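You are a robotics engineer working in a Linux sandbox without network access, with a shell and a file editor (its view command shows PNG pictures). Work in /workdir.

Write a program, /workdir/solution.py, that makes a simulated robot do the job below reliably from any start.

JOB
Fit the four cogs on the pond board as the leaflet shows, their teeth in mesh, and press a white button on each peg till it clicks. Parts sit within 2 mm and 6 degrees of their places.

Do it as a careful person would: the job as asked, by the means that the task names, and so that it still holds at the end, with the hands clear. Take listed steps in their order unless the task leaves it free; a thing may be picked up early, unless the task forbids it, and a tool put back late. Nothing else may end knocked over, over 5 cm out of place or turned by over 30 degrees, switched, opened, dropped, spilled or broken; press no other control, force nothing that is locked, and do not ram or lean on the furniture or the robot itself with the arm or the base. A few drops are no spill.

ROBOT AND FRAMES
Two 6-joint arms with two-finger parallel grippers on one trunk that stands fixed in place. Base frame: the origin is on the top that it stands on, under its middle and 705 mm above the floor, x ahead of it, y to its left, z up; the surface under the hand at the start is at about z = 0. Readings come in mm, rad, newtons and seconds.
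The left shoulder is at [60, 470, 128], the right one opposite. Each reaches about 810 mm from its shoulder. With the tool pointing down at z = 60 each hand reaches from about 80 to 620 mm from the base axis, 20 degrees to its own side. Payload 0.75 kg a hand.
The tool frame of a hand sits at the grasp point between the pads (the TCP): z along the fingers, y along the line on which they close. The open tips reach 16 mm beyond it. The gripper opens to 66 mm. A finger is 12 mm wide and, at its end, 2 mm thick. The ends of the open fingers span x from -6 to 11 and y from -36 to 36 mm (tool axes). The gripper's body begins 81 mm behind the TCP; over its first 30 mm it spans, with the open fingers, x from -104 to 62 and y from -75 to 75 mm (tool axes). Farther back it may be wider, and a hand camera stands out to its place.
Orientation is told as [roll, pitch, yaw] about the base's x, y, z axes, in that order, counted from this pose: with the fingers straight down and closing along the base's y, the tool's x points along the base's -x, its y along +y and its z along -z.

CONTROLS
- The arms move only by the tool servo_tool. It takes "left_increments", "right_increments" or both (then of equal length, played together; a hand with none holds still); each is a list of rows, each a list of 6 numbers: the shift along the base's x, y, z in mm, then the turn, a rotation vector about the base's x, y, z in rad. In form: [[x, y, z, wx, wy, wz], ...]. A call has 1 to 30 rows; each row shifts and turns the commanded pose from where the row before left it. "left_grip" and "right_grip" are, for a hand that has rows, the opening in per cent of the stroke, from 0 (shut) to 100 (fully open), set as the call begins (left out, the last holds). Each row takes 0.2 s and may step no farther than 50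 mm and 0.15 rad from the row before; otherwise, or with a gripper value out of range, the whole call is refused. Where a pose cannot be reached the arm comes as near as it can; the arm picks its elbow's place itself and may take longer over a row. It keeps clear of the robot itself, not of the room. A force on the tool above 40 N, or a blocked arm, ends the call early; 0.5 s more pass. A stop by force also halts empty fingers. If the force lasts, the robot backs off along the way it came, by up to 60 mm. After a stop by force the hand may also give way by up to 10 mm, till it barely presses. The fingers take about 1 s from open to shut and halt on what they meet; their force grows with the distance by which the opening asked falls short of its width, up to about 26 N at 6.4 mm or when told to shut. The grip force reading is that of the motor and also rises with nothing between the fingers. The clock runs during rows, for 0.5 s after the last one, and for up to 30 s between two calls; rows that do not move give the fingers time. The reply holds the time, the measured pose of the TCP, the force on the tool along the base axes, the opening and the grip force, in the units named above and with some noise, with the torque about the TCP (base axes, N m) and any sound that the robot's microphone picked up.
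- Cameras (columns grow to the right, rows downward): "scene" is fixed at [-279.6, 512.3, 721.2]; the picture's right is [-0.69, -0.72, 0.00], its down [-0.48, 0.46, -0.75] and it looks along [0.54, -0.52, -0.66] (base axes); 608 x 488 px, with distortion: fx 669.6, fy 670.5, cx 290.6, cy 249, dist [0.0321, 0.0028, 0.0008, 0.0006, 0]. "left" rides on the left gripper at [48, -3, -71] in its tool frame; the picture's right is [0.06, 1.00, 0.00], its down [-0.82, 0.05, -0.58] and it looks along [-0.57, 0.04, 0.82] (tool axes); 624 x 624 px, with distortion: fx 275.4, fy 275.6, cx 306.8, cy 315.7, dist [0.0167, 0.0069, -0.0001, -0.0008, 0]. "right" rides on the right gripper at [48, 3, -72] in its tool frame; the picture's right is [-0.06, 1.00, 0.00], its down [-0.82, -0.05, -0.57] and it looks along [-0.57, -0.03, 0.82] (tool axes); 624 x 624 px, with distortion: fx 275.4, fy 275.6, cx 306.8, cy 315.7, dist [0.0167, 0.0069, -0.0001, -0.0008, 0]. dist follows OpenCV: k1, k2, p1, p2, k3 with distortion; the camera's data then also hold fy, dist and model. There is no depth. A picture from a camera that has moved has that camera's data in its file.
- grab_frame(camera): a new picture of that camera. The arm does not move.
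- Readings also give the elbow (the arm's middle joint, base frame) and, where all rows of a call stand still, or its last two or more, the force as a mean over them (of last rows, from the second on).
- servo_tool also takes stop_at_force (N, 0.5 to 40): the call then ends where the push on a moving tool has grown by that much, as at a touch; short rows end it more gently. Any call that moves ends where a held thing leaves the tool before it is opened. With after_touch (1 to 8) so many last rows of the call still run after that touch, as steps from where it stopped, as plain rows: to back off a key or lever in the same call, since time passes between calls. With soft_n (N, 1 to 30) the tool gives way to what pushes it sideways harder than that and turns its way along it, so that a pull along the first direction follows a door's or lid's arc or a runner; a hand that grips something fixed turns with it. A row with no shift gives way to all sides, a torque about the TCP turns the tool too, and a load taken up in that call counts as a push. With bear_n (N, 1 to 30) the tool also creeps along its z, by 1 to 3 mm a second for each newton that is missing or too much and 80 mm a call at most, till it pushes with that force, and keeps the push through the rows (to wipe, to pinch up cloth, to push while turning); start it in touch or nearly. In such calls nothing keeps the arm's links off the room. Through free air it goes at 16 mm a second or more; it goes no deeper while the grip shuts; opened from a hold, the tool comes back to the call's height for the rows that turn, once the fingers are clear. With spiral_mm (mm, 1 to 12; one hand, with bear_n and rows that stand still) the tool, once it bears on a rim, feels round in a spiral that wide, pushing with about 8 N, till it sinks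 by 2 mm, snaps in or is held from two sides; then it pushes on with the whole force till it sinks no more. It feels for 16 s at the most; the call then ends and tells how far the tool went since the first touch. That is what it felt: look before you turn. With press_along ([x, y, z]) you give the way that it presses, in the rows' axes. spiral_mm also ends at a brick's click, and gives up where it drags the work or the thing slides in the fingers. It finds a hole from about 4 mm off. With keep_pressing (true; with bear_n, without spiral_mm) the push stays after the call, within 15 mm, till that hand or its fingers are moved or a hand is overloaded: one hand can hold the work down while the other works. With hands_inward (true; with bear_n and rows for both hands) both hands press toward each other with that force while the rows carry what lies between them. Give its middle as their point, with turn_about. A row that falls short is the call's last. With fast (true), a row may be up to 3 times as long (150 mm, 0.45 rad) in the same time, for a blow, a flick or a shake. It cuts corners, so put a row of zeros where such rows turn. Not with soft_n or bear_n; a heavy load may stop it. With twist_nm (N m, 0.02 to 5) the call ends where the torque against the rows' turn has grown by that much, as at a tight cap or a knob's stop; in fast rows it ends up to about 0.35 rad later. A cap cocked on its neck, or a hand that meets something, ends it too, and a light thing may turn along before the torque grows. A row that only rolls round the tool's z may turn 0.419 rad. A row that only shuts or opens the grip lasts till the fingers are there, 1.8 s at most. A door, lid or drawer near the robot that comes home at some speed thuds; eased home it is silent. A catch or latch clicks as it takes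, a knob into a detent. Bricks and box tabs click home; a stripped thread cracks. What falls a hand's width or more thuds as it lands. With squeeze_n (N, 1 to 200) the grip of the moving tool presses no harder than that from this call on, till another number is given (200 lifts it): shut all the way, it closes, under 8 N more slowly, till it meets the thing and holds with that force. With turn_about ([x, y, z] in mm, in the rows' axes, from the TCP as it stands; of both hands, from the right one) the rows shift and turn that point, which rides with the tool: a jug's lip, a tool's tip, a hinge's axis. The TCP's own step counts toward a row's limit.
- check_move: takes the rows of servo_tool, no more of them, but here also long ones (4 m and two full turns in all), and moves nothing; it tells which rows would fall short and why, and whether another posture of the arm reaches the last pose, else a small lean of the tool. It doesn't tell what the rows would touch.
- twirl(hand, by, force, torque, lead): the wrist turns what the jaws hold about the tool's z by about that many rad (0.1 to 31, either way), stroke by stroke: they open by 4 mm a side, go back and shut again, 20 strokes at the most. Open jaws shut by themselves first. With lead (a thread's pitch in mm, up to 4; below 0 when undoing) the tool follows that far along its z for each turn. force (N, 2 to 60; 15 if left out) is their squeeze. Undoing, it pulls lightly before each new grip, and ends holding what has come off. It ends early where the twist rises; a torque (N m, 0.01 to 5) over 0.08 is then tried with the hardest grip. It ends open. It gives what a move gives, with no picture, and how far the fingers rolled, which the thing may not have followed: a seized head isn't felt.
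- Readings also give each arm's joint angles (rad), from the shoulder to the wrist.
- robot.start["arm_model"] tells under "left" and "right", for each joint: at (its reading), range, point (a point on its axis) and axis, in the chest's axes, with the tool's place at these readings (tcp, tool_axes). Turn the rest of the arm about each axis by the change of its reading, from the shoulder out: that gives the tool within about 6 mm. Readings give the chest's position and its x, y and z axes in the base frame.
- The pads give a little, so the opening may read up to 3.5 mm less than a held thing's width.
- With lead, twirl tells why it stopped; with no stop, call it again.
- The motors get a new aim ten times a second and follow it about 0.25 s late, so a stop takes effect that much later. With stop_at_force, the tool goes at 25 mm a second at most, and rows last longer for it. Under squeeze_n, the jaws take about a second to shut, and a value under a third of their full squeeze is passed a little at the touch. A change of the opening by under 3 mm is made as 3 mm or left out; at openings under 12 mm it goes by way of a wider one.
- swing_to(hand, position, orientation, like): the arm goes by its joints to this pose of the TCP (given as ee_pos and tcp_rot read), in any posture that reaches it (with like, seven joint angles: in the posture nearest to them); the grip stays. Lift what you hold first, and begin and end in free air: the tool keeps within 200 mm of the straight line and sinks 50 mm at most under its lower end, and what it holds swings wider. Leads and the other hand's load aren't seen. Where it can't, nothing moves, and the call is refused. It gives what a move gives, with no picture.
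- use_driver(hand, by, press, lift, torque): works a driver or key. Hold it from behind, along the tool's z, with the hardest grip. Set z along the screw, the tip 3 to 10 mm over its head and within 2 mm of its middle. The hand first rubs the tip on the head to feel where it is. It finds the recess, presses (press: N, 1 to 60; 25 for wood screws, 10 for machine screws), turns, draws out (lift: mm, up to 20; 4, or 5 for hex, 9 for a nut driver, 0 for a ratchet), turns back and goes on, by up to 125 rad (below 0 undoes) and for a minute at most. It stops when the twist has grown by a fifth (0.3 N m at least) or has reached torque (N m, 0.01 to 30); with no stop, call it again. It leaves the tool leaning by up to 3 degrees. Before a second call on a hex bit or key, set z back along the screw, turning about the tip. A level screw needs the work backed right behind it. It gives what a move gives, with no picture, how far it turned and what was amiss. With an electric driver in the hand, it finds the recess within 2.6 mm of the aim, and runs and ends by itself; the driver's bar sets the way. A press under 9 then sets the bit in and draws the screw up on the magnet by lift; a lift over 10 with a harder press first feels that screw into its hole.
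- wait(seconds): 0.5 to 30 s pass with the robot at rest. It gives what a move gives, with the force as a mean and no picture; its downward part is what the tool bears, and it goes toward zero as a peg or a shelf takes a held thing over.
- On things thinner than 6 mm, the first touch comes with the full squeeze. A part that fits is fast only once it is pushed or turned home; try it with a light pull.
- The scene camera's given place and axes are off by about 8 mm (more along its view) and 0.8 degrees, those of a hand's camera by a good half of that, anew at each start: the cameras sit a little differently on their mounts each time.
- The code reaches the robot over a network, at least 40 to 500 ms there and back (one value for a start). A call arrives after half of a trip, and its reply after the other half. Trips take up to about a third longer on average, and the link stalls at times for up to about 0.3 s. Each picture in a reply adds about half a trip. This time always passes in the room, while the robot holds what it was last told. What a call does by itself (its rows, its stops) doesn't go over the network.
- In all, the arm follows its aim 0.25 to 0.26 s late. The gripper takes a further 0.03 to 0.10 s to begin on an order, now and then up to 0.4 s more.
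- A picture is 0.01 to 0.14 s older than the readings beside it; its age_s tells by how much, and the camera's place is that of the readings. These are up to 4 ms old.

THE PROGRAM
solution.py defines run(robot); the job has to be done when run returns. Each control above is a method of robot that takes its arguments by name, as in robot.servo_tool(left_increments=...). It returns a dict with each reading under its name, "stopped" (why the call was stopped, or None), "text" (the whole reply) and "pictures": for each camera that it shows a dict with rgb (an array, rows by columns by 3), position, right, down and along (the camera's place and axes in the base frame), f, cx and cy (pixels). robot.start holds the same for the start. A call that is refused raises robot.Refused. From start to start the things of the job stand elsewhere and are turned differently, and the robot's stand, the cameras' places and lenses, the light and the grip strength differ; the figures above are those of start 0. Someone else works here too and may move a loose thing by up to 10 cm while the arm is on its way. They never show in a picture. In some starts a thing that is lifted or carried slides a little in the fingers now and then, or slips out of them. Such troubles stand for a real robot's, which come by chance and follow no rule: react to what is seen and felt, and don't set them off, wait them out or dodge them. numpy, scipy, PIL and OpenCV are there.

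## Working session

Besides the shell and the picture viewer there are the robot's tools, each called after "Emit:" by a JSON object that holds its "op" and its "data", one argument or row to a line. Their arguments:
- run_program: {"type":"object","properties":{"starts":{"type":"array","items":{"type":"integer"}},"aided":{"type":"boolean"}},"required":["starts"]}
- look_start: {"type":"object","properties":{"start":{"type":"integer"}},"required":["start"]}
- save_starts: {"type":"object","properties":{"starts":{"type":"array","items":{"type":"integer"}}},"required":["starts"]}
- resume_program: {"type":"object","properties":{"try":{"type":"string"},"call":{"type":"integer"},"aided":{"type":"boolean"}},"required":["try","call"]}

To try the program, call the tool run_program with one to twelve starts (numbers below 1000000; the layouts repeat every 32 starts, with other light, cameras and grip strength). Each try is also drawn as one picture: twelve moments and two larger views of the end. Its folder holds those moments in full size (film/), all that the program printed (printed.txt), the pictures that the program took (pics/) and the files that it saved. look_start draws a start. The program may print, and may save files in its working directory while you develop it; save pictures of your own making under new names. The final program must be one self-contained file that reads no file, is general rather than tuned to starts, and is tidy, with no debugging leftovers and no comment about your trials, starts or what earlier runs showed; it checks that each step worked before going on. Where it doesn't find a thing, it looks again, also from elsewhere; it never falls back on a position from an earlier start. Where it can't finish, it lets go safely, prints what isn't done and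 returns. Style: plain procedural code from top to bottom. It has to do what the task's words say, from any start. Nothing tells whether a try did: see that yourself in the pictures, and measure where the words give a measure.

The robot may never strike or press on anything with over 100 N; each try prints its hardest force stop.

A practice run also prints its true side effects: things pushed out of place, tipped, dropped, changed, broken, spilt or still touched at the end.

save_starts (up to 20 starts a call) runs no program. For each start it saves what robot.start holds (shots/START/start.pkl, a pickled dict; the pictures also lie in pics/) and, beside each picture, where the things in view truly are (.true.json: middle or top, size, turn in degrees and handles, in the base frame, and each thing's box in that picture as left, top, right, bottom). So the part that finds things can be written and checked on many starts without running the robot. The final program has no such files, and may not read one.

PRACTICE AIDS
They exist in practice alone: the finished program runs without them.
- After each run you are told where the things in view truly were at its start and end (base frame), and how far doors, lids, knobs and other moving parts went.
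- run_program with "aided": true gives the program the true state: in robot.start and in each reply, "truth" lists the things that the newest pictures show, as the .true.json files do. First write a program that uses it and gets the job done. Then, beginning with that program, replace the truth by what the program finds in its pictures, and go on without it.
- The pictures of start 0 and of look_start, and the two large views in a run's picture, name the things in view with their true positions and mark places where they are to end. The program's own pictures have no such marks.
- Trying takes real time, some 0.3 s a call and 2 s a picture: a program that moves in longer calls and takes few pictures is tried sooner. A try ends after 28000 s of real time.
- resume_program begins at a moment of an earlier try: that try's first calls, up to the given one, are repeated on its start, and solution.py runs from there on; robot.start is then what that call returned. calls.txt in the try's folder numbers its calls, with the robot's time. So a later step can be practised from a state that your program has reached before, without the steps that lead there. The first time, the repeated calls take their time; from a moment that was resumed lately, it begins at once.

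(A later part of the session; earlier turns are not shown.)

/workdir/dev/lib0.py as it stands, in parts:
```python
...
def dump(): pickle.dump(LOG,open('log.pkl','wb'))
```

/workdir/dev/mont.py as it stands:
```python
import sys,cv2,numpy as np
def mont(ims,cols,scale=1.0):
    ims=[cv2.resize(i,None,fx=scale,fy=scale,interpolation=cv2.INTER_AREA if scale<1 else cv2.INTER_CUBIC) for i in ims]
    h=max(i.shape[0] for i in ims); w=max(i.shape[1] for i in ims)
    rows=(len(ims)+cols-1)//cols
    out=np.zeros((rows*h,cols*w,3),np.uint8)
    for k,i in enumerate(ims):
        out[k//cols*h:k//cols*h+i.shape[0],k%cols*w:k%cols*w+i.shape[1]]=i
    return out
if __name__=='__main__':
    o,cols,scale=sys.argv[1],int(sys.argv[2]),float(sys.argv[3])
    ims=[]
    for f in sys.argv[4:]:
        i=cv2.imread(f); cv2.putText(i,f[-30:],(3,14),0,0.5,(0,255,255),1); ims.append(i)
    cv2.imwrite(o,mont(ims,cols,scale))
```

View /workdir/view/a.png

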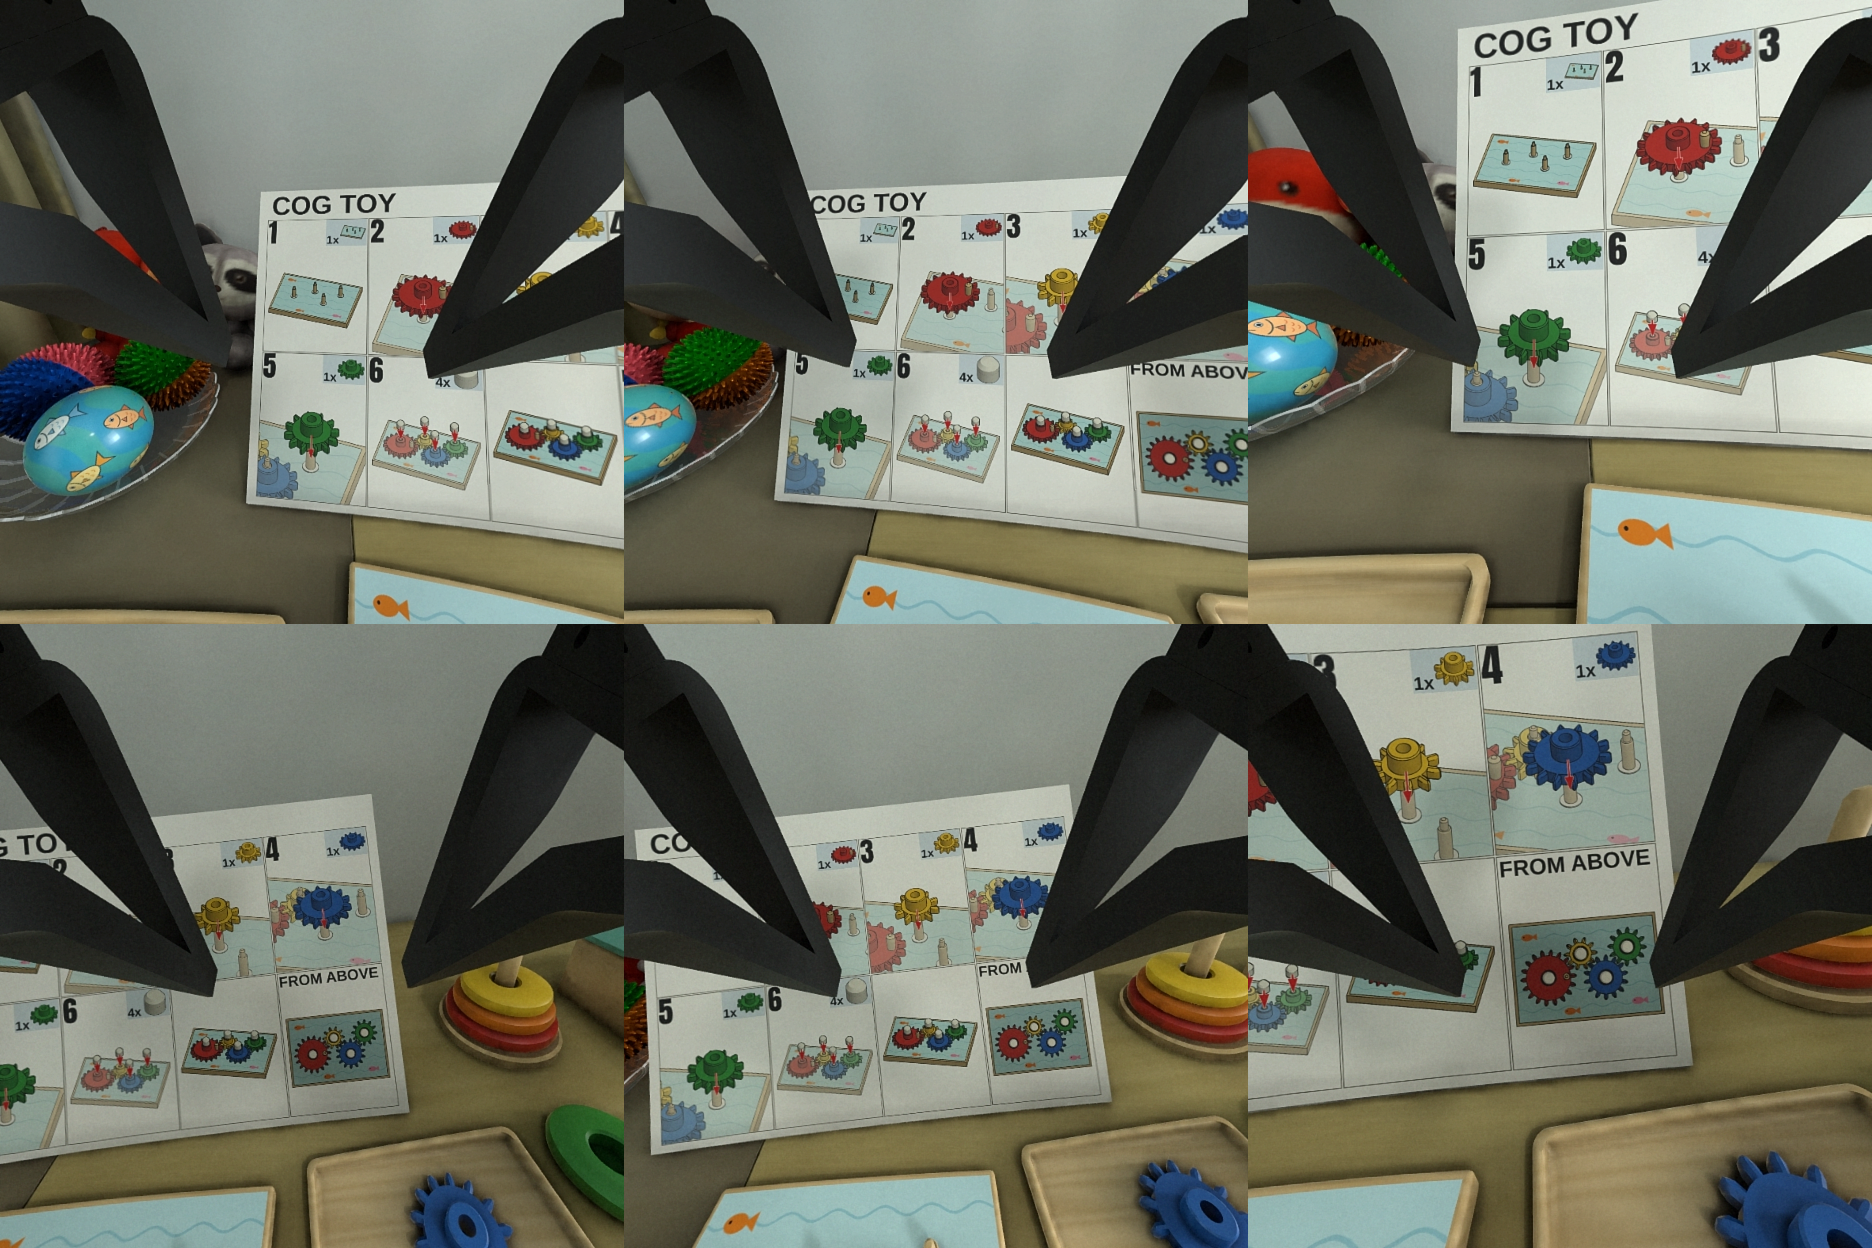

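View /workdir/view/b.png

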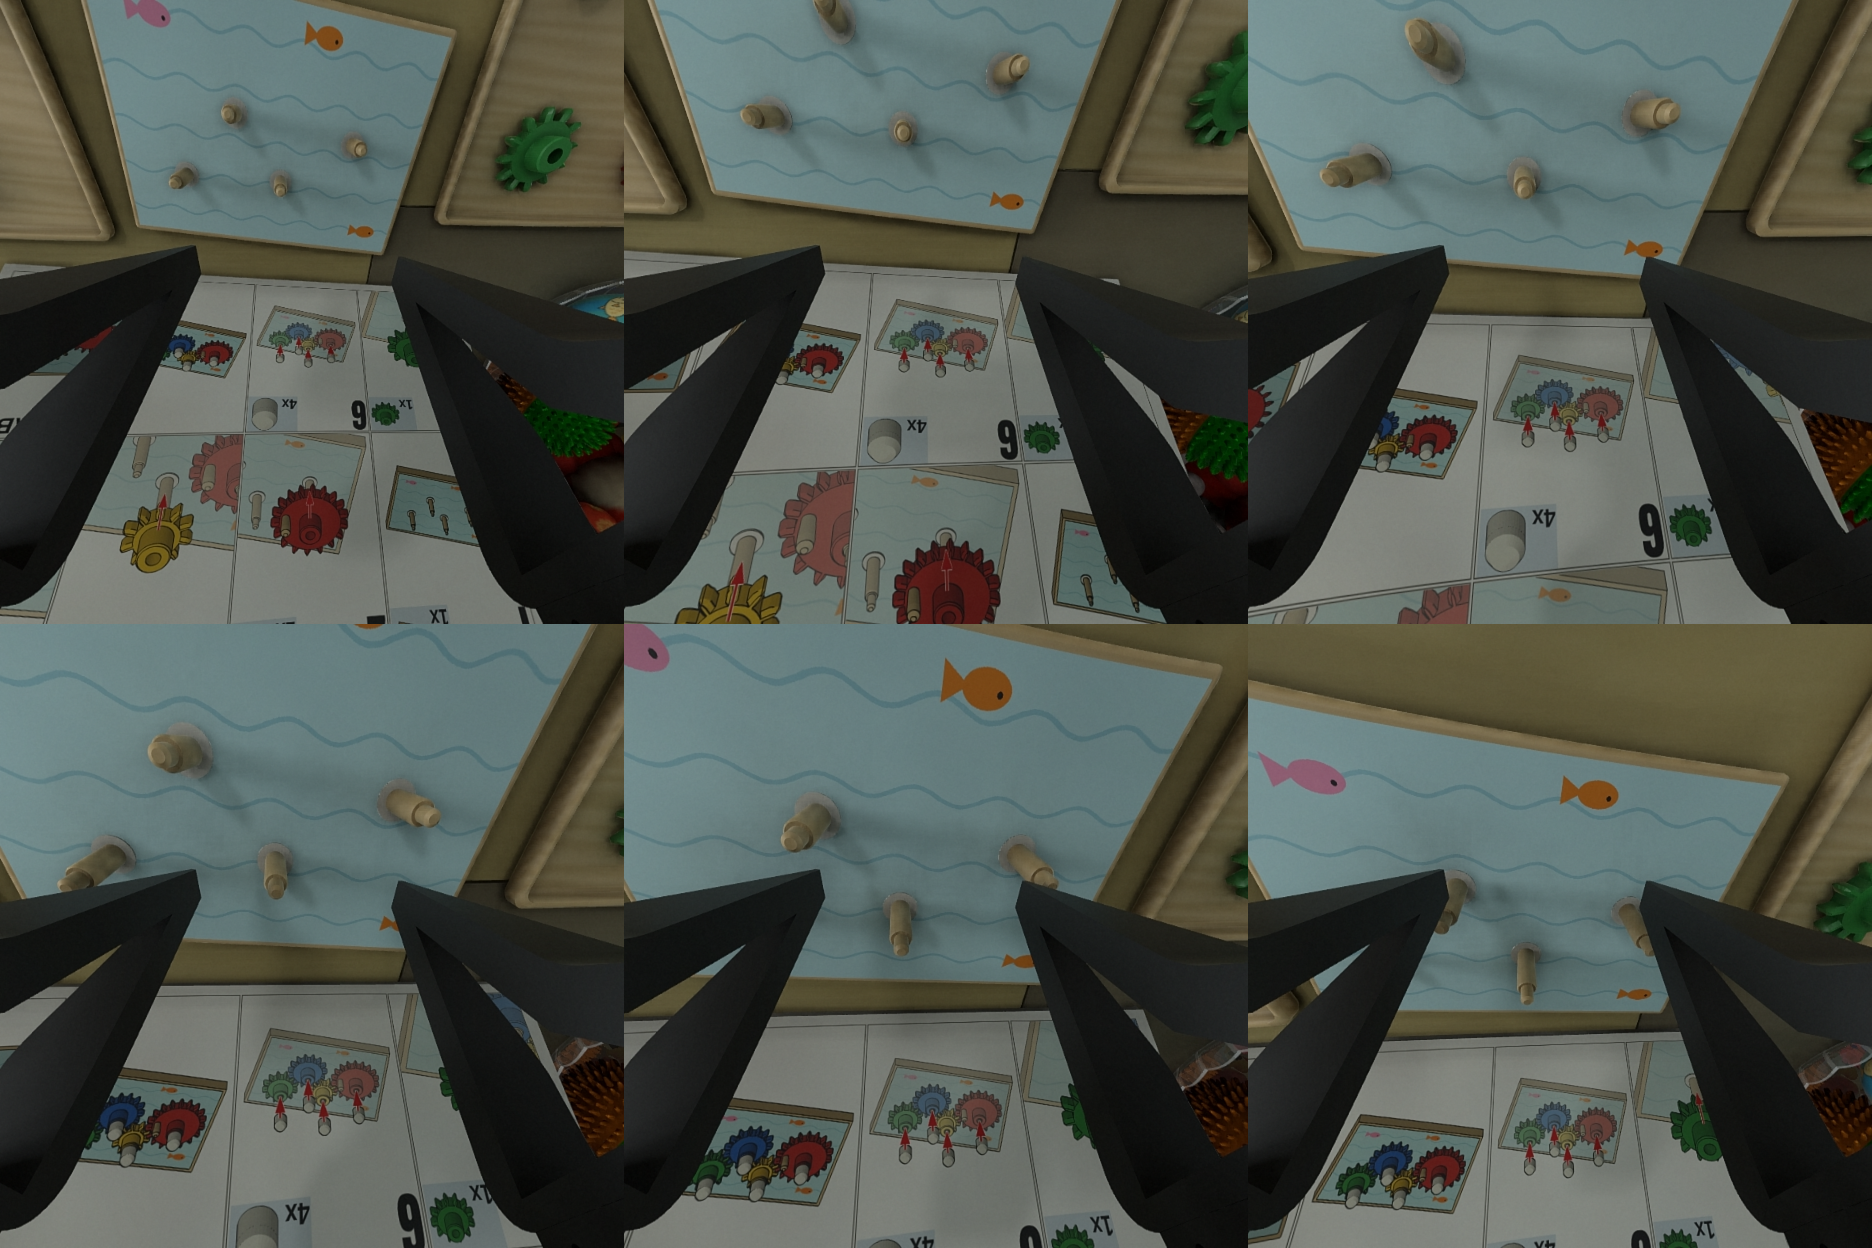

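```bash
cd /workdir; python3 - <<'E'
import pickle,cv2,sys
sys.path.insert(0,'dev')
from mont import mont
L=pickle.load(open('runs/004_start2/log.pkl','rb'))
im=lambda k: cv2.convertScaleAbs(L[k][2]['pictures'][L[k][1]]['rgb'][:,:,::-1].copy(),alpha=1.5)
cv2.imwrite('view/a.png',mont([im(k) for k in [14,16,19,26,32,34]],3))
cv2.imwrite('view/b.png',mont([im(23)[::-1,::-1][270:420,250:430],im(2)[::-1,::-1][80:230,350:530],im(6)[90:240,120:300],im(7)[150:350,140:320]],2,4))
E
```

```text
(no output)
```

View /workdir/view/a.png

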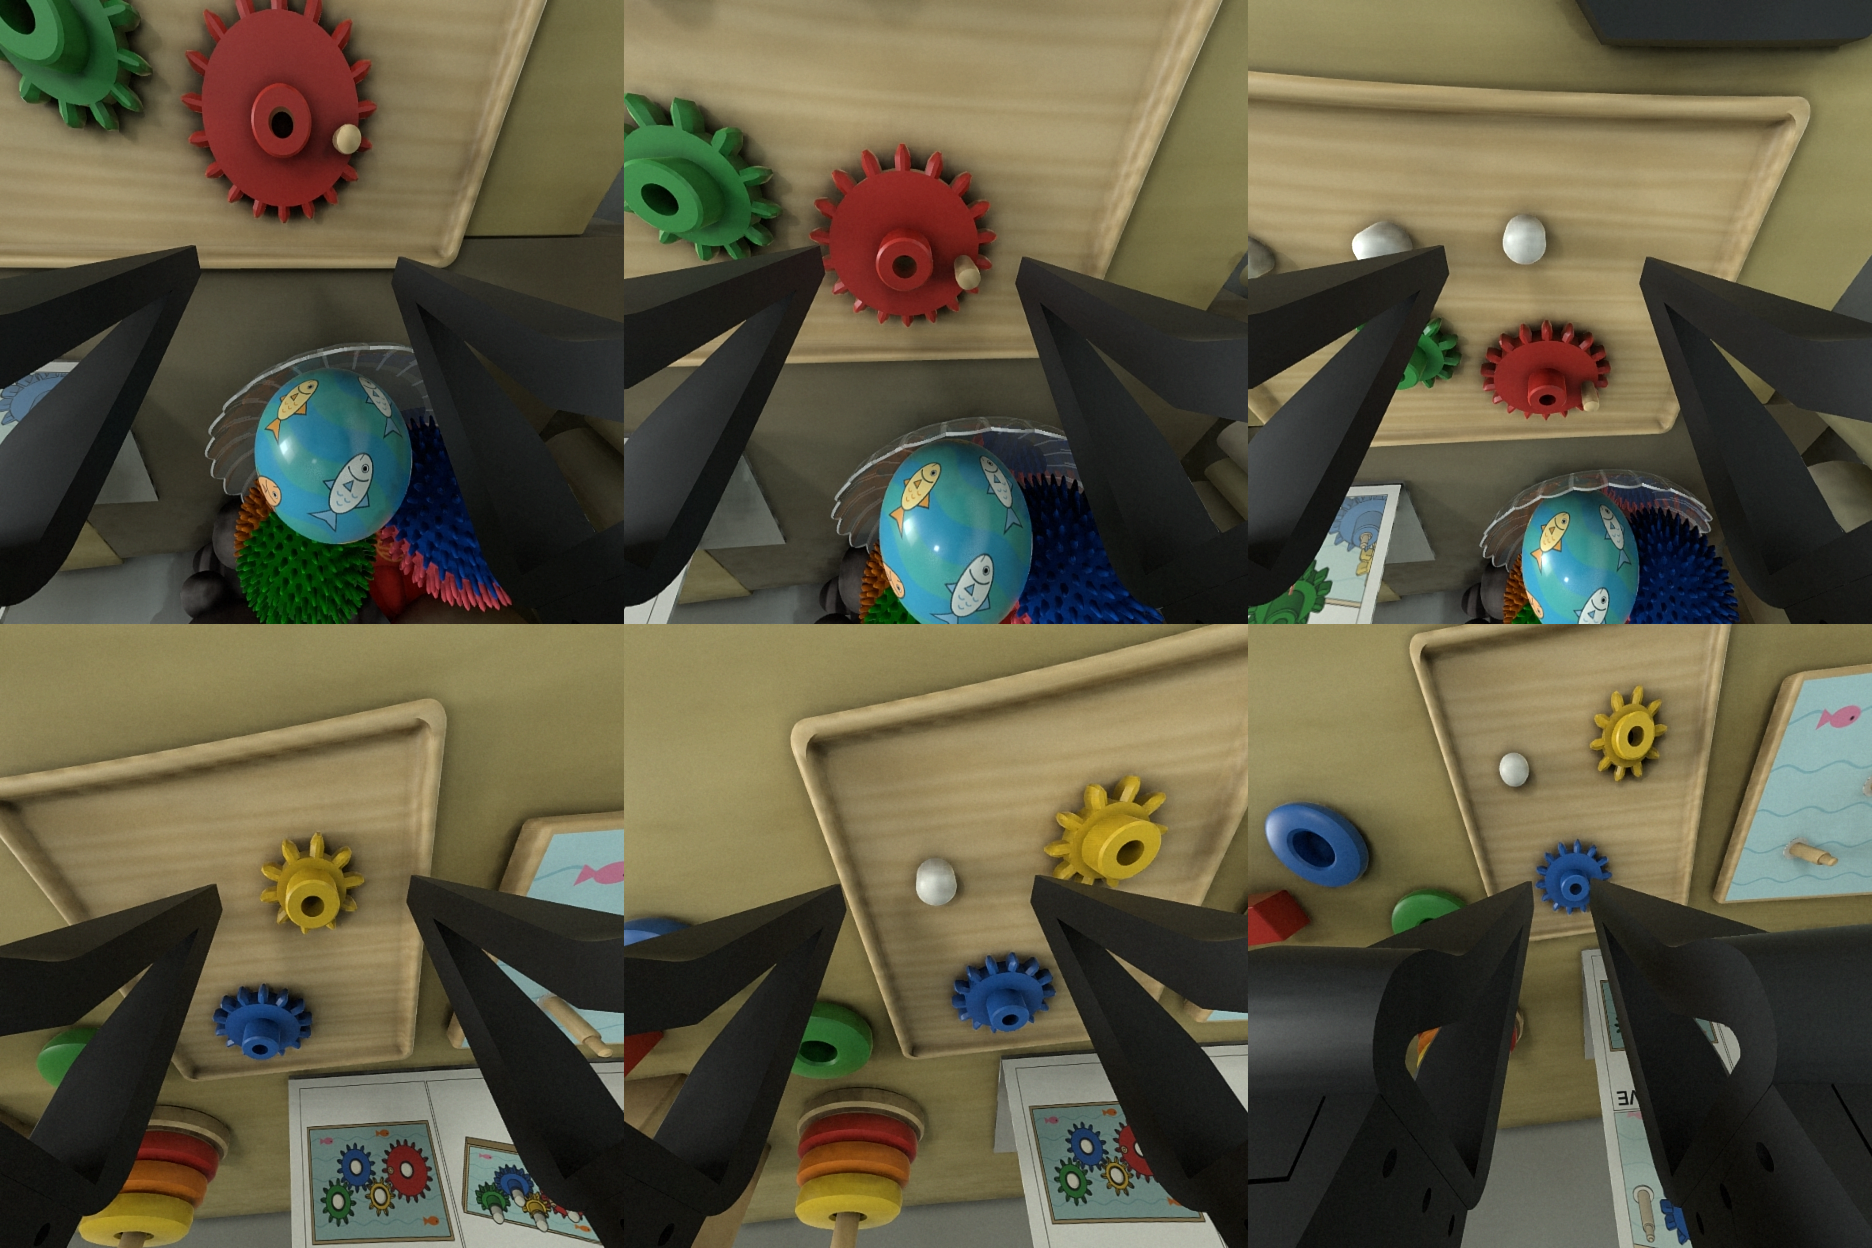

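View /workdir/view/b.png

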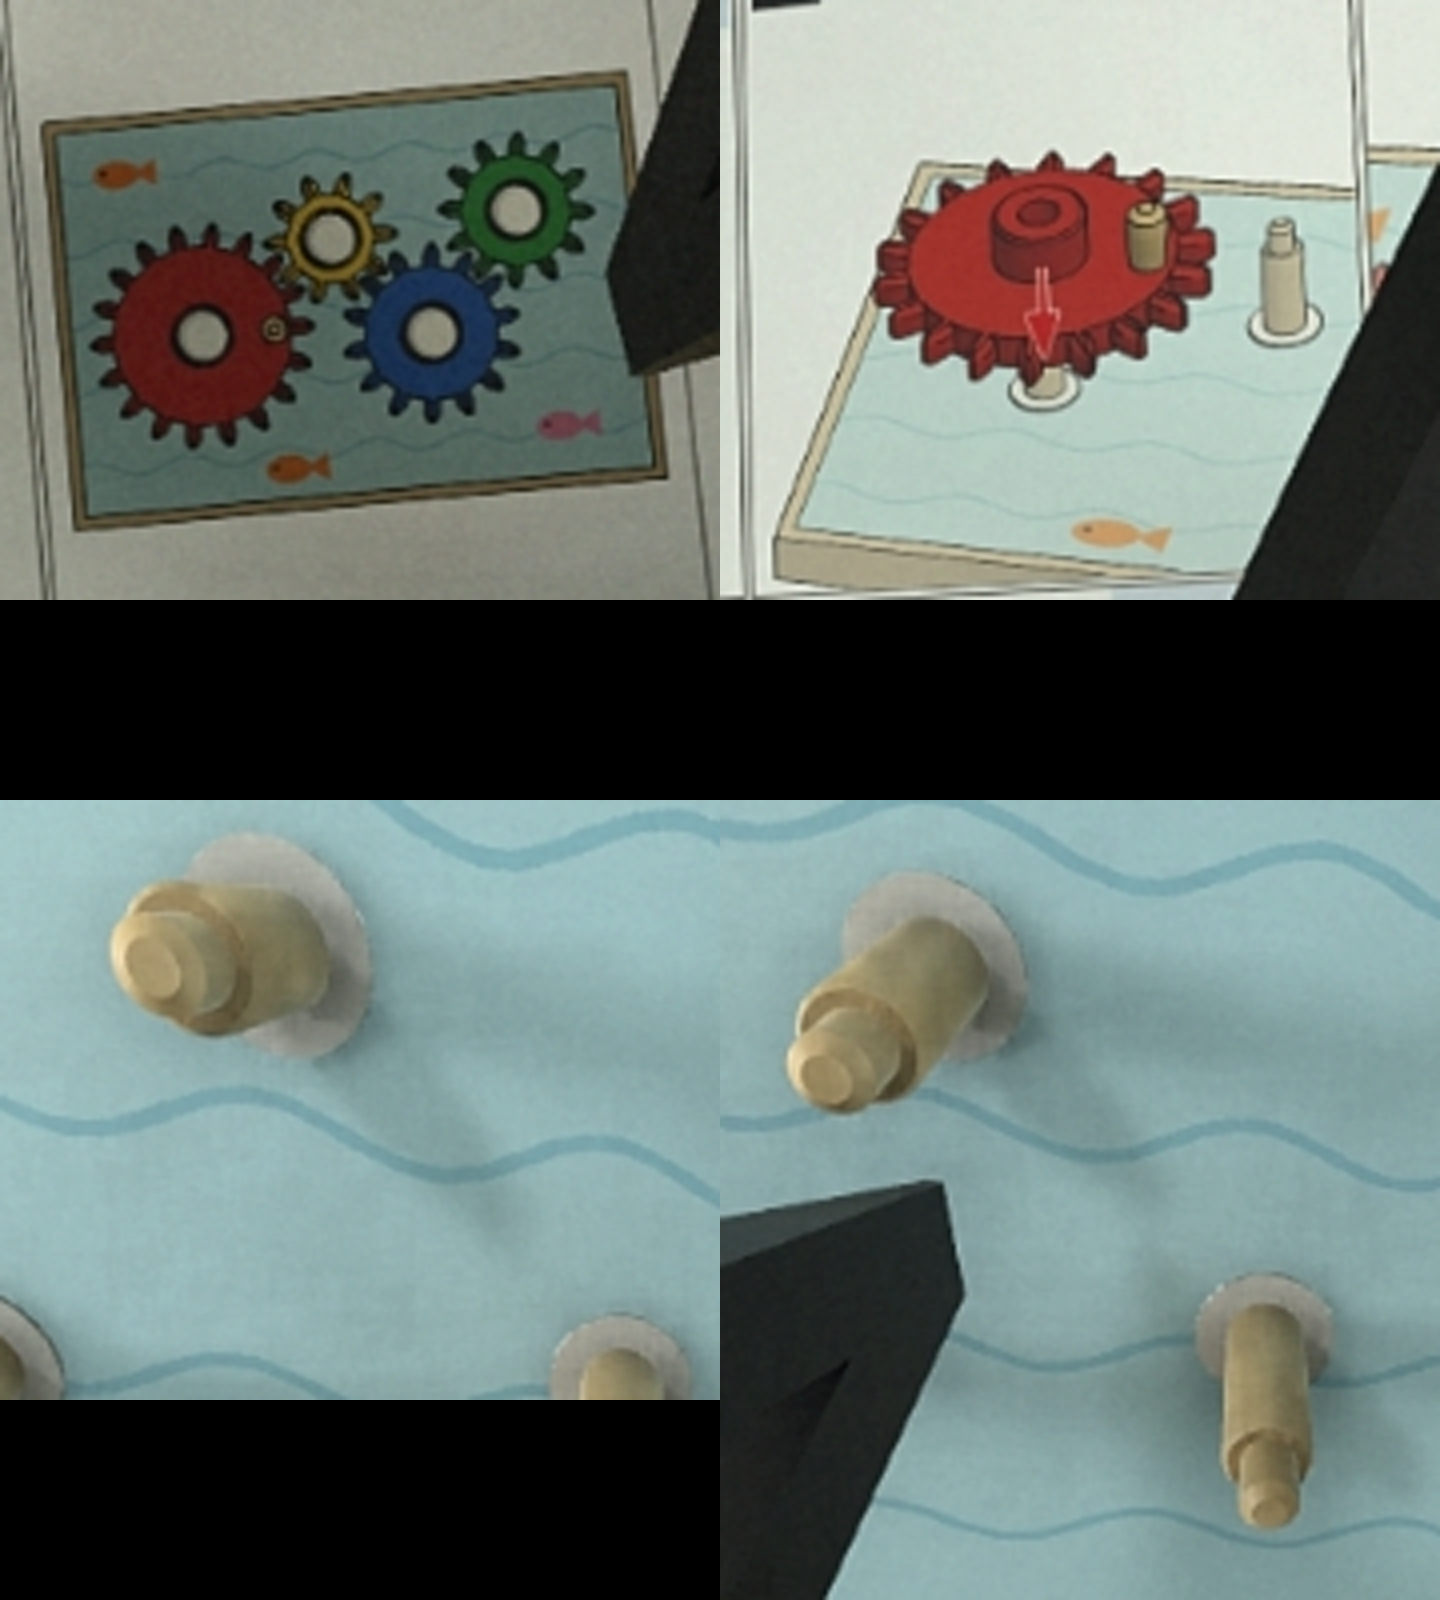

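```bash
cd /workdir; cat > dev/v0.py <<'E'
import numpy as np, cv2, pickle, json
from scipy.spatial.transform import Rotation as Rot
def T(R=None,p=None):
    M=np.eye(4)
    if R is not None: M[:3,:3]=R
    if p is not None: M[:3,3]=p
    return M
def Rz(a): return Rot.from_rotvec([0,0,a]).as_matrix()
def inv(M): return T(M[:3,:3].T,-M[:3,:3].T@M[:3,3])
def app(M,P): return np.asarray(P,float)@M[:3,:3].T+M[:3,3]
def se3(x): return T(Rot.from_rotvec(x[3:]).as_matrix(),x[:3])
def log6(M): return np.r_[M[:3,3],Rot.from_matrix(M[:3,:3]).as_rotvec()]
def campose(pic):
    R=np.c_[pic['right'],pic['down'],pic['along']]
    return T(Rot.from_matrix(R).as_matrix(),pic['position'])
def proj(pic,P):
    x=P[...,0]/P[...,2]; y=P[...,1]/P[...,2]
    k1,k2,p1,p2,k3=pic['dist']; r=x*x+y*y; g=1+r*(k1+r*(k2+r*k3))
    return np.stack([pic['f']*(x*g+2*p1*x*y+p2*(r+2*x*x))+pic['cx'],pic['fy']*(y*g+p1*(r+2*y*y)+2*p2*x*y)+pic['cy']],-1)
def Kmat(pic): return np.array([[pic['f'],0,pic['cx']],[0,pic['fy'],pic['cy']],[0,0,1.]])
def ortho(pic,M,ext=(110,78),res=5,z=0):
    xs=np.arange(-ext[0]*res,ext[0]*res+1)/res; ys=-np.arange(-ext[1]*res,ext[1]*res+1)/res
    X,Y=np.meshgrid(xs,ys); P=app(M,np.stack([X,Y,X*0+z],-1)); uv=proj(pic,P).astype(np.float32)
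    uv[P[...,2]<5]=-99
    return cv2.remap(pic['rgb'],uv[...,0],uv[...,1],cv2.INTER_CUBIC)
E
python3 - <<'E'
import sys; sys.path.insert(0,'dev')
from v0 import *
from mont import mont
outs=[]
for s in range(32):
    st=pickle.load(open(f'shots/{s}/start.pkl','rb'))
    for c in ['left','right','scene']:
        pic=st['pictures'][c]
        rgb=pic['rgb'].astype(np.float32)+1
        m=((rgb[...,2]/rgb[...,0]>1.05)&(rgb[...,1]/rgb[...,0]>1.08)&(rgb[...,2]/rgb[...,1]<1.2)&(rgb[...,2]/rgb[...,1]>0.8)&(rgb[...,1]>50)).astype(np.uint8)
        m=cv2.morphologyEx(m,cv2.MORPH_OPEN,np.ones((3,3)))
        cs,_=cv2.findContours(m,cv2.RETR_EXTERNAL,cv2.CHAIN_APPROX_NONE)
        if not cs: continue
        k=max(cs,key=cv2.contourArea); q=cv2.approxPolyDP(k,4,True)
        if len(q)==4 and q.min()>3 and q.max()<620 and c!='scene' and cv2.contourArea(k)>8000: print(s,c,cv2.contourArea(k),q.reshape(-1,2).tolist())
E
```

```text
2 right 24369.0 [[532, 114], [323, 125], [323, 256], [482, 250]]
10 left 32787.5 [[46, 36], [116, 205], [287, 210], [284, 53]]
20 left 30883.5 [[70, 57], [111, 222], [288, 253], [308, 116]]
28 right 46551.5 [[589, 26], [298, 55], [307, 237], [511, 228]]
30 left 29341.0 [[81, 7], [127, 242], [233, 264], [249, 63]]
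```

```bash
cd /workdir; cat > dev/o1.py <<'E'
import sys; sys.path.insert(0,'dev')
from v0 import *
from mont import mont
outs=[]
for s,c,q in [(28,'right',[[589, 26], [298, 55], [307, 237], [511, 228]]),(10,'left',[[284,53],[46, 36], [116, 205], [287, 210]]),(30,'left',[[81, 7], [127, 242], [233, 264], [249, 63]]),(20,'left',[[308,116],[70, 57], [111, 222], [288, 253]])]:
    st=pickle.load(open(f'shots/{s}/start.pkl','rb')); pic=st['pictures'][c]
    a,b=100,67.5
    P=np.array([[-a,-b,0],[a,-b,0],[a,b,0],[-a,b,0]],float)
    best=None
    for sh in range(4):
        ok,rv,tv=cv2.solvePnP(np.roll(P,sh,0),np.array(q,float),Kmat(pic),pic['dist'],flags=cv2.SOLVEPNP_IPPE)
        M=T(cv2.Rodrigues(rv)[0],tv.ravel()); W=campose(pic)@M
        e=np.abs(proj(pic,app(M,np.roll(P,sh,0)))-q).max()
        yaw=np.degrees(np.arctan2(W[1,0],W[0,0]))
        tr=[t for t in json.load(open(f'shots/{s}/pics/000_{c}.true.json'))['things'] if t['name']=='cog board'][0]
        if abs((yaw-tr['yaw']+180)%360-180)<30:
            print(s,e,W[:3,3].round(1),Rot.from_matrix(W[:3,:3]).as_euler('xyz',degrees=True).round(1),tr['centre'],tr['yaw'])
            outs.append(ortho(pic,M,res=4)[:,:,::-1])
cv2.imwrite('view/a.png',mont(outs,2))
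E
python3 dev/o1.py
```

```text
28 0.6609580277699934 [331.8  45.3   8.5] [  1.7   1.1 -90.6] [322.0, 40.0, 26.0] -89.0
10 0.06900408255478396 [283.3  56.2   9.8] [ -3.   -0.4 -88.2] [294.0, 48.0, 26.0] -90.0
30 1.756916837558748 [302.1  49.8   6.8] [ 2.2 -0.1 -8.9] [303.0, 42.0, 26.0] -9.0
20 0.12761154177002254 [319.3  54.2   0.6] [ -0.4   0.4 -96.9] [316.0, 47.0, 26.0] -96.0
```

View /workdir/view/a.png

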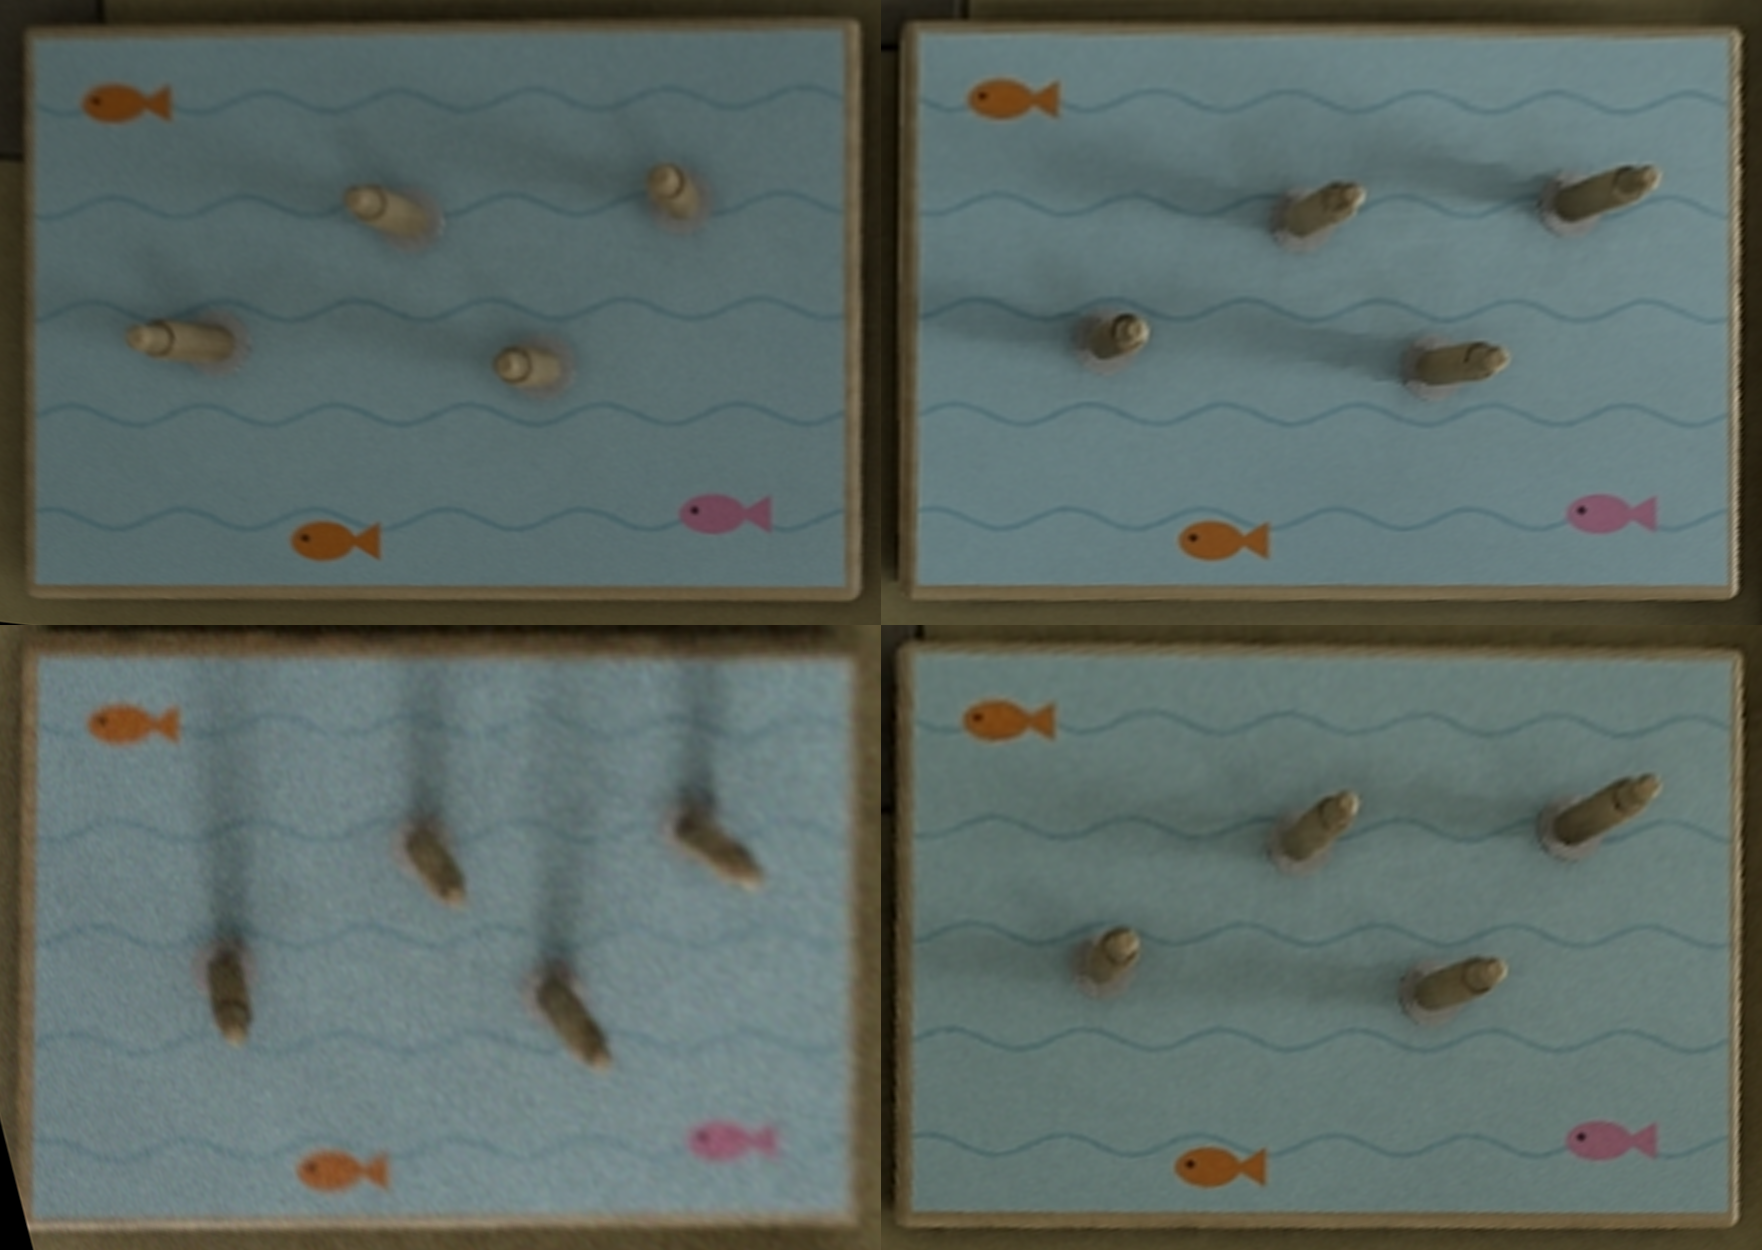

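```bash
cd /workdir; cat > dev/v1.py <<'E'
from v0 import *
from scipy.ndimage import gaussian_filter1d
def profiles(img,uv,n,s,side=(-1.,0.,1.)):
    t=np.c_[-n[:,1],n[:,0]]; out=0
    for k in side:
        q=(uv[:,None]+k*t[:,None]+s[None,:,None]*n[:,None]).astype(np.float32)
        out=out+cv2.remap(img,q[...,0],q[...,1],cv2.INTER_LINEAR,borderMode=cv2.BORDER_REPLICATE)
    return out/len(side)
def peak(resp,s,reach):
    r=np.where(np.abs(s)<=reach,resp,-1e9); i=np.clip(r.argmax(1),1,len(s)-2); k=np.arange(len(r))
    a,b,c=resp[k,i-1],resp[k,i],resp[k,i+1]
    ok=(b>=a)&(b>=c)
    d=np.clip(0.5*(a-c)/np.minimum(a-2*b+c,-1e-9),-1,1)
    return s[i]+d*(s[1]-s[0]),np.where(ok,b,0),i
# params
BP=dict(a=101.,b=68.5,y0=0.5,dy=26.3,A=2.3,w=2*np.pi/33.7,ph=[0]*5,f=[[-81.5,52.5],[-29.3,-57],[68,-50.2]],fa=8.,fb=5.)
def pack(B): return np.r_[B['a'],B['b'],B['y0'],B['dy'],B['A'],B['w'],B['ph'],np.ravel(B['f']),B['fa'],B['fb']]
def unpack(x): return dict(a=x[0],b=x[1],y0=x[2],dy=x[3],A=x[4],w=x[5],ph=x[6:11],f=x[11:17].reshape(3,2),fa=x[17],fb=x[18])
def board_pts(B):
    P=[];N=[];K=[]
    xs=np.linspace(-.97,.97,80); ys=np.linspace(-.96,.96,56)
    for sg in(-1,1):
        P+=[np.c_[xs*B['a'],xs*0+sg*B['b']],np.c_[ys*0+sg*B['a'],ys*B['b']]]
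        N+=[np.tile([0,sg],(80,1)),np.tile([sg,0],(56,1))]; K+=[0]*136
    x=np.linspace(-97,97,130)
    for k in range(5):
        a=B['w']*x+B['ph'][k]
        P.append(np.c_[x,B['y0']+(k-2)*B['dy']+B['A']*np.sin(a)]); N.append(np.c_[-B['A']*B['w']*np.cos(a),x*0+1]); K+=[1]*130
    t=np.radians(np.linspace(35,325,24))
    for k in range(3):
        P.append(B['f'][k]+np.c_[B['fa']*np.cos(t),B['fb']*np.sin(t)]); N.append(np.c_[B['fb']*np.cos(t),B['fa']*np.sin(t)]); K+=[2 if k<2 else 3]*24
    P=np.vstack(P);N=np.vstack(N).astype(float);N/=np.linalg.norm(N,axis=1)[:,None]
    return np.c_[P,P[:,0]*0],np.c_[N,N[:,0]*0],np.array(K)
def img_normals(pic,M,P,N):
    Tn=np.c_[-N[:,1],N[:,0],N[:,0]*0]
    uv=proj(pic,app(M,P)); t=proj(pic,app(M,P+.1*Tn))-uv; o=proj(pic,app(M,P+.1*N))-uv
    n=np.c_[t[:,1],-t[:,0]]; n/=np.linalg.norm(n,axis=1)[:,None]+1e-12; n*=np.sign((n*o).sum(1))[:,None]
    return uv,n
def measure_board(pic,M,B,reach):
    P,N,K=board_pts(B); uv,n=img_normals(pic,M,P,N)
    h,w=pic['rgb'].shape[:2]
    vis=(app(M,P)[:,2]>20)&(uv>6).all(1)&(uv[:,0]<w-7)&(uv[:,1]<h-7)
    s=np.arange(-reach-5,reach+5.1,.5); pr=profiles(pic['rgb'].astype(np.float32),np.where(vis[:,None],uv,0),n,s)
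    g=gaussian_filter1d(pr,2,axis=1,order=1); rd=gaussian_filter1d(pr[...,0],3,axis=1,order=2)
    lum=gaussian_filter1d(pr[...,1],4,axis=1)+5
    resp=np.select([K[:,None]==0,K[:,None]==1,K[:,None]==2],[-g[...,2],rd*20,g[...,2]],g[...,1])/lum
    d,st,i=peak(resp,s,reach); k=np.arange(len(d))
    lo=pr[k,np.clip(i-7,0,len(s)-1)]+1; hi=pr[k,np.clip(i+7,0,len(s)-1)]+1
    pond=lambda c:(c[:,2]>c[:,0]*1.03)&(c[:,1]>c[:,0]*1.05)&(c[:,2]<c[:,1]*1.3)&(c[:,2]>c[:,1]*.8)&(c[:,1]>35)
    ok=np.select([K==0,K==1,K==2],[pond(lo)&(hi[:,0]>hi[:,2]*1.15),pond(lo)&pond(hi),pond(hi)&(lo[:,0]>lo[:,2]*1.5)],pond(hi)&(lo[:,0]>lo[:,1]*1.15))
    ok&=vis&(st>0.02)
    return np.flatnonzero(ok),(uv+d[:,None]*n)[ok],n[ok],st[ok]
def solve(pic,M,P,q,n,scale,its=4):
    for _ in range(its):
        f=lambda M:((proj(pic,app(M,P))-q)*n).sum(1)
        r=f(M); J=np.stack([(f(M@se3(np.eye(6)[k]*1e-4))-r)/1e-4 for k in range(6)],1)
        w=1/(1+(r/scale)**2)
        M=M@se3(-np.linalg.solve(J.T@(J*w[:,None])+np.diag([1e-3]*3+[10]*3),J.T@(w*r)))
    return M,f(M)
def fit_board(pic,M,B,sched=(8,5,3,2,2)):
    for reach in sched:
        i,q,n,st=measure_board(pic,M,B,reach)
        if len(i)<30: return M,i,q,n,np.zeros(1)+9
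        M,r=solve(pic,M,board_pts(B)[0][i],q,n,reach/4)
    return M,i,q,n,r
E
cat > dev/o2.py <<'E'
import sys; sys.path.insert(0,'dev')
from v1 import *
from mont import mont
from scipy.optimize import least_squares
B=dict(BP)
# crests read from the ortho picture
B['ph']=[np.pi/2-B['w']*x for x in [(450-440)/4,(468-440)/4,(492-440)/4,(512-440)/4,(402-440)/4]]
views=[]
for s,c,q in [(28,'right',[[589, 26], [298, 55], [307, 237], [511, 228]]),(10,'left',[[284,53],[46, 36], [116, 205], [287, 210]]),(20,'left',[[308,116],[70, 57], [111, 222], [288, 253]]),(2,'right',[[532, 114], [323, 125], [323, 256], [482, 250]])]:
    st=pickle.load(open(f'shots/{s}/start.pkl','rb')); pic=st['pictures'][c]
    a,b=100,67.5
    P=np.array([[-a,-b,0],[a,-b,0],[a,b,0],[-a,b,0]],float)
    ok,rv,tv=cv2.solvePnP(P,np.array(q,float),Kmat(pic),pic['dist'],flags=cv2.SOLVEPNP_IPPE)
    M=T(cv2.Rodrigues(rv)[0],tv.ravel())
    M,i,q,n,r=fit_board(pic,M,B); print(s,len(i),np.median(abs(r)))
    views.append([pic,M])
L=pickle.load(open('runs/004_start2/log.pkl','rb'))
Wb=T(Rz(np.radians(-96)),[319,95,12])
# first close view by hand-picked fish and corners
pic=L[3][2]['pictures']['left']
P=np.array([[-101,-68.5,0],[101,68.5,0],[-101,68.5,0],[-29.3,-57,0],[68,-50.2,0],[-81.5,52.5,0]],float); q=np.array([[449,36],[141,224],[382,250],[330,38],[153,16],[364,231]],float)
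ok,rv,tv=cv2.solvePnP(P,q,Kmat(pic),pic['dist'],flags=cv2.SOLVEPNP_IPPE); M=T(cv2.Rodrigues(rv)[0],tv.ravel())
for k in range(3,11):
    pic=L[k][2]['pictures']['left']
    if k>3: M=inv(campose(pic))@W
    M,i,q,n,r=fit_board(pic,M,B,(14,10,8,5,3,2,2)); W=campose(pic)@M; print(k,len(i),np.median(abs(r)),W[:3,3].round(1),Rot.from_matrix(W[:3,:3]).as_euler('xyz',degrees=True).round(2))
    views.append([pic,M])
for rnd in range(3):
    obs=[]
    for v in views:
        v[1],i,q,n,r=fit_board(v[0],v[1],B,(3,2)); obs.append((i,q,n))
    x0=pack(B)
    def res(x):
        P=board_pts(unpack(x[:19]))[0]
        return np.concatenate([((proj(v[0],app(v[1]@se3(x[19+6*k:25+6*k]),P[o[0]]))-o[1])*o[2]).sum(1) for k,(v,o) in enumerate(zip(views,obs))]+[[100*(x[0]-101)]])
    sol=least_squares(res,np.r_[x0,np.zeros(6*len(views))],loss='cauchy',f_scale=.4,x_scale='jac')
    B=unpack(sol.x[:19])
    for k,v in enumerate(views): v[1]=v[1]@se3(sol.x[19+6*k:25+6*k])
    print(np.median(abs(sol.fun)),{k:np.round(v,4).tolist() for k,v in B.items()})
pickle.dump((B,views),open('dev/board.pkl','wb'))
outs=[]
for k in (0,4,7,8):
    pic,M=views[k]; o=ortho(pic,M,res=4)[:,:,::-1].copy(); o=cv2.convertScaleAbs(o,alpha=1.4)
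    for p in board_pts(B)[0][measure_board(pic,M,B,2)[0]]: cv2.circle(o,(int(round((p[0]+110)*4)),int(round((78-p[1])*4))),1,(0,0,255),-1)
    outs.append(o)
cv2.imwrite('view/a.png',mont(outs,2))
E
python3 dev/o2.py
```

```text
28 775 0.16157746157060013
10 779 0.25737934595166345
20 738 0.14588517750294352
2 835 0.24488222118945796
3 778 0.24799080402691306 [307.2  71.9  19.6] [ -0.8   -4.25 -94.71]
4 550 0.44886206467315215 [308.1  74.4  20.3] [  2.26  -3.63 -94.5 ]
5 528 0.44688004978119633 [308.7  76.9  20.9] [  0.38  -4.   -94.14]
6 507 0.44490422501958754 [309.2  78.8  21.3] [ -0.26  -4.09 -93.89]
7 546 0.3821472026302701 [309.4  80.   21.3] [ -1.06  -4.13 -93.82]
8 483 0.340682522591739 [311.1  79.5  23.5] [ -0.75  -4.01 -93.68]
9 599 0.37114178846640294 [307.3  80.   18.9] [ -1.29  -4.19 -94.08]
10 657 0.30463836133350003 [309.1  81.   20.8] [ -1.11  -4.08 -93.71]
0.09747196801195021 {'a': 102.1571, 'b': 68.9303, 'y0': -0.1444, 'dy': 26.1199, 'A': 2.4846, 'w': 0.1865, 'ph': [0.9732, -0.0172, -1.0239, -2.0275, 3.2454], 'f': [[-81.0254, 52.1268], [-28.304, -57.8614], [69.3295, -51.0487]], 'fa': 7.9679, 'fb': 4.8204}
0.10617804149236029 {'a': 101.6654, 'b': 68.7112, 'y0': -0.1843, 'dy': 26.0129, 'A': 2.4289, 'w': 0.1872, 'ph': [0.9846, -0.0203, -1.0213, -2.0304, 3.2496], 'f': [[-80.8211, 51.8834], [-28.3116, -57.6713], [69.0023, -50.8896]], 'fa': 7.9856, 'fb': 4.8102}
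0.1056118458338996 {'a': 101.0001, 'b': 68.2669, 'y0': -0.1867, 'dy': 25.8432, 'A': 2.4165, 'w': 0.1884, 'ph': [0.9856, -0.0205, -1.0226, -2.0309, 3.2487], 'f': [[-80.2953, 51.5424], [-28.1252, -57.2995], [68.5574, -50.56]], 'fa': 7.9348, 'fb': 4.7779}
```

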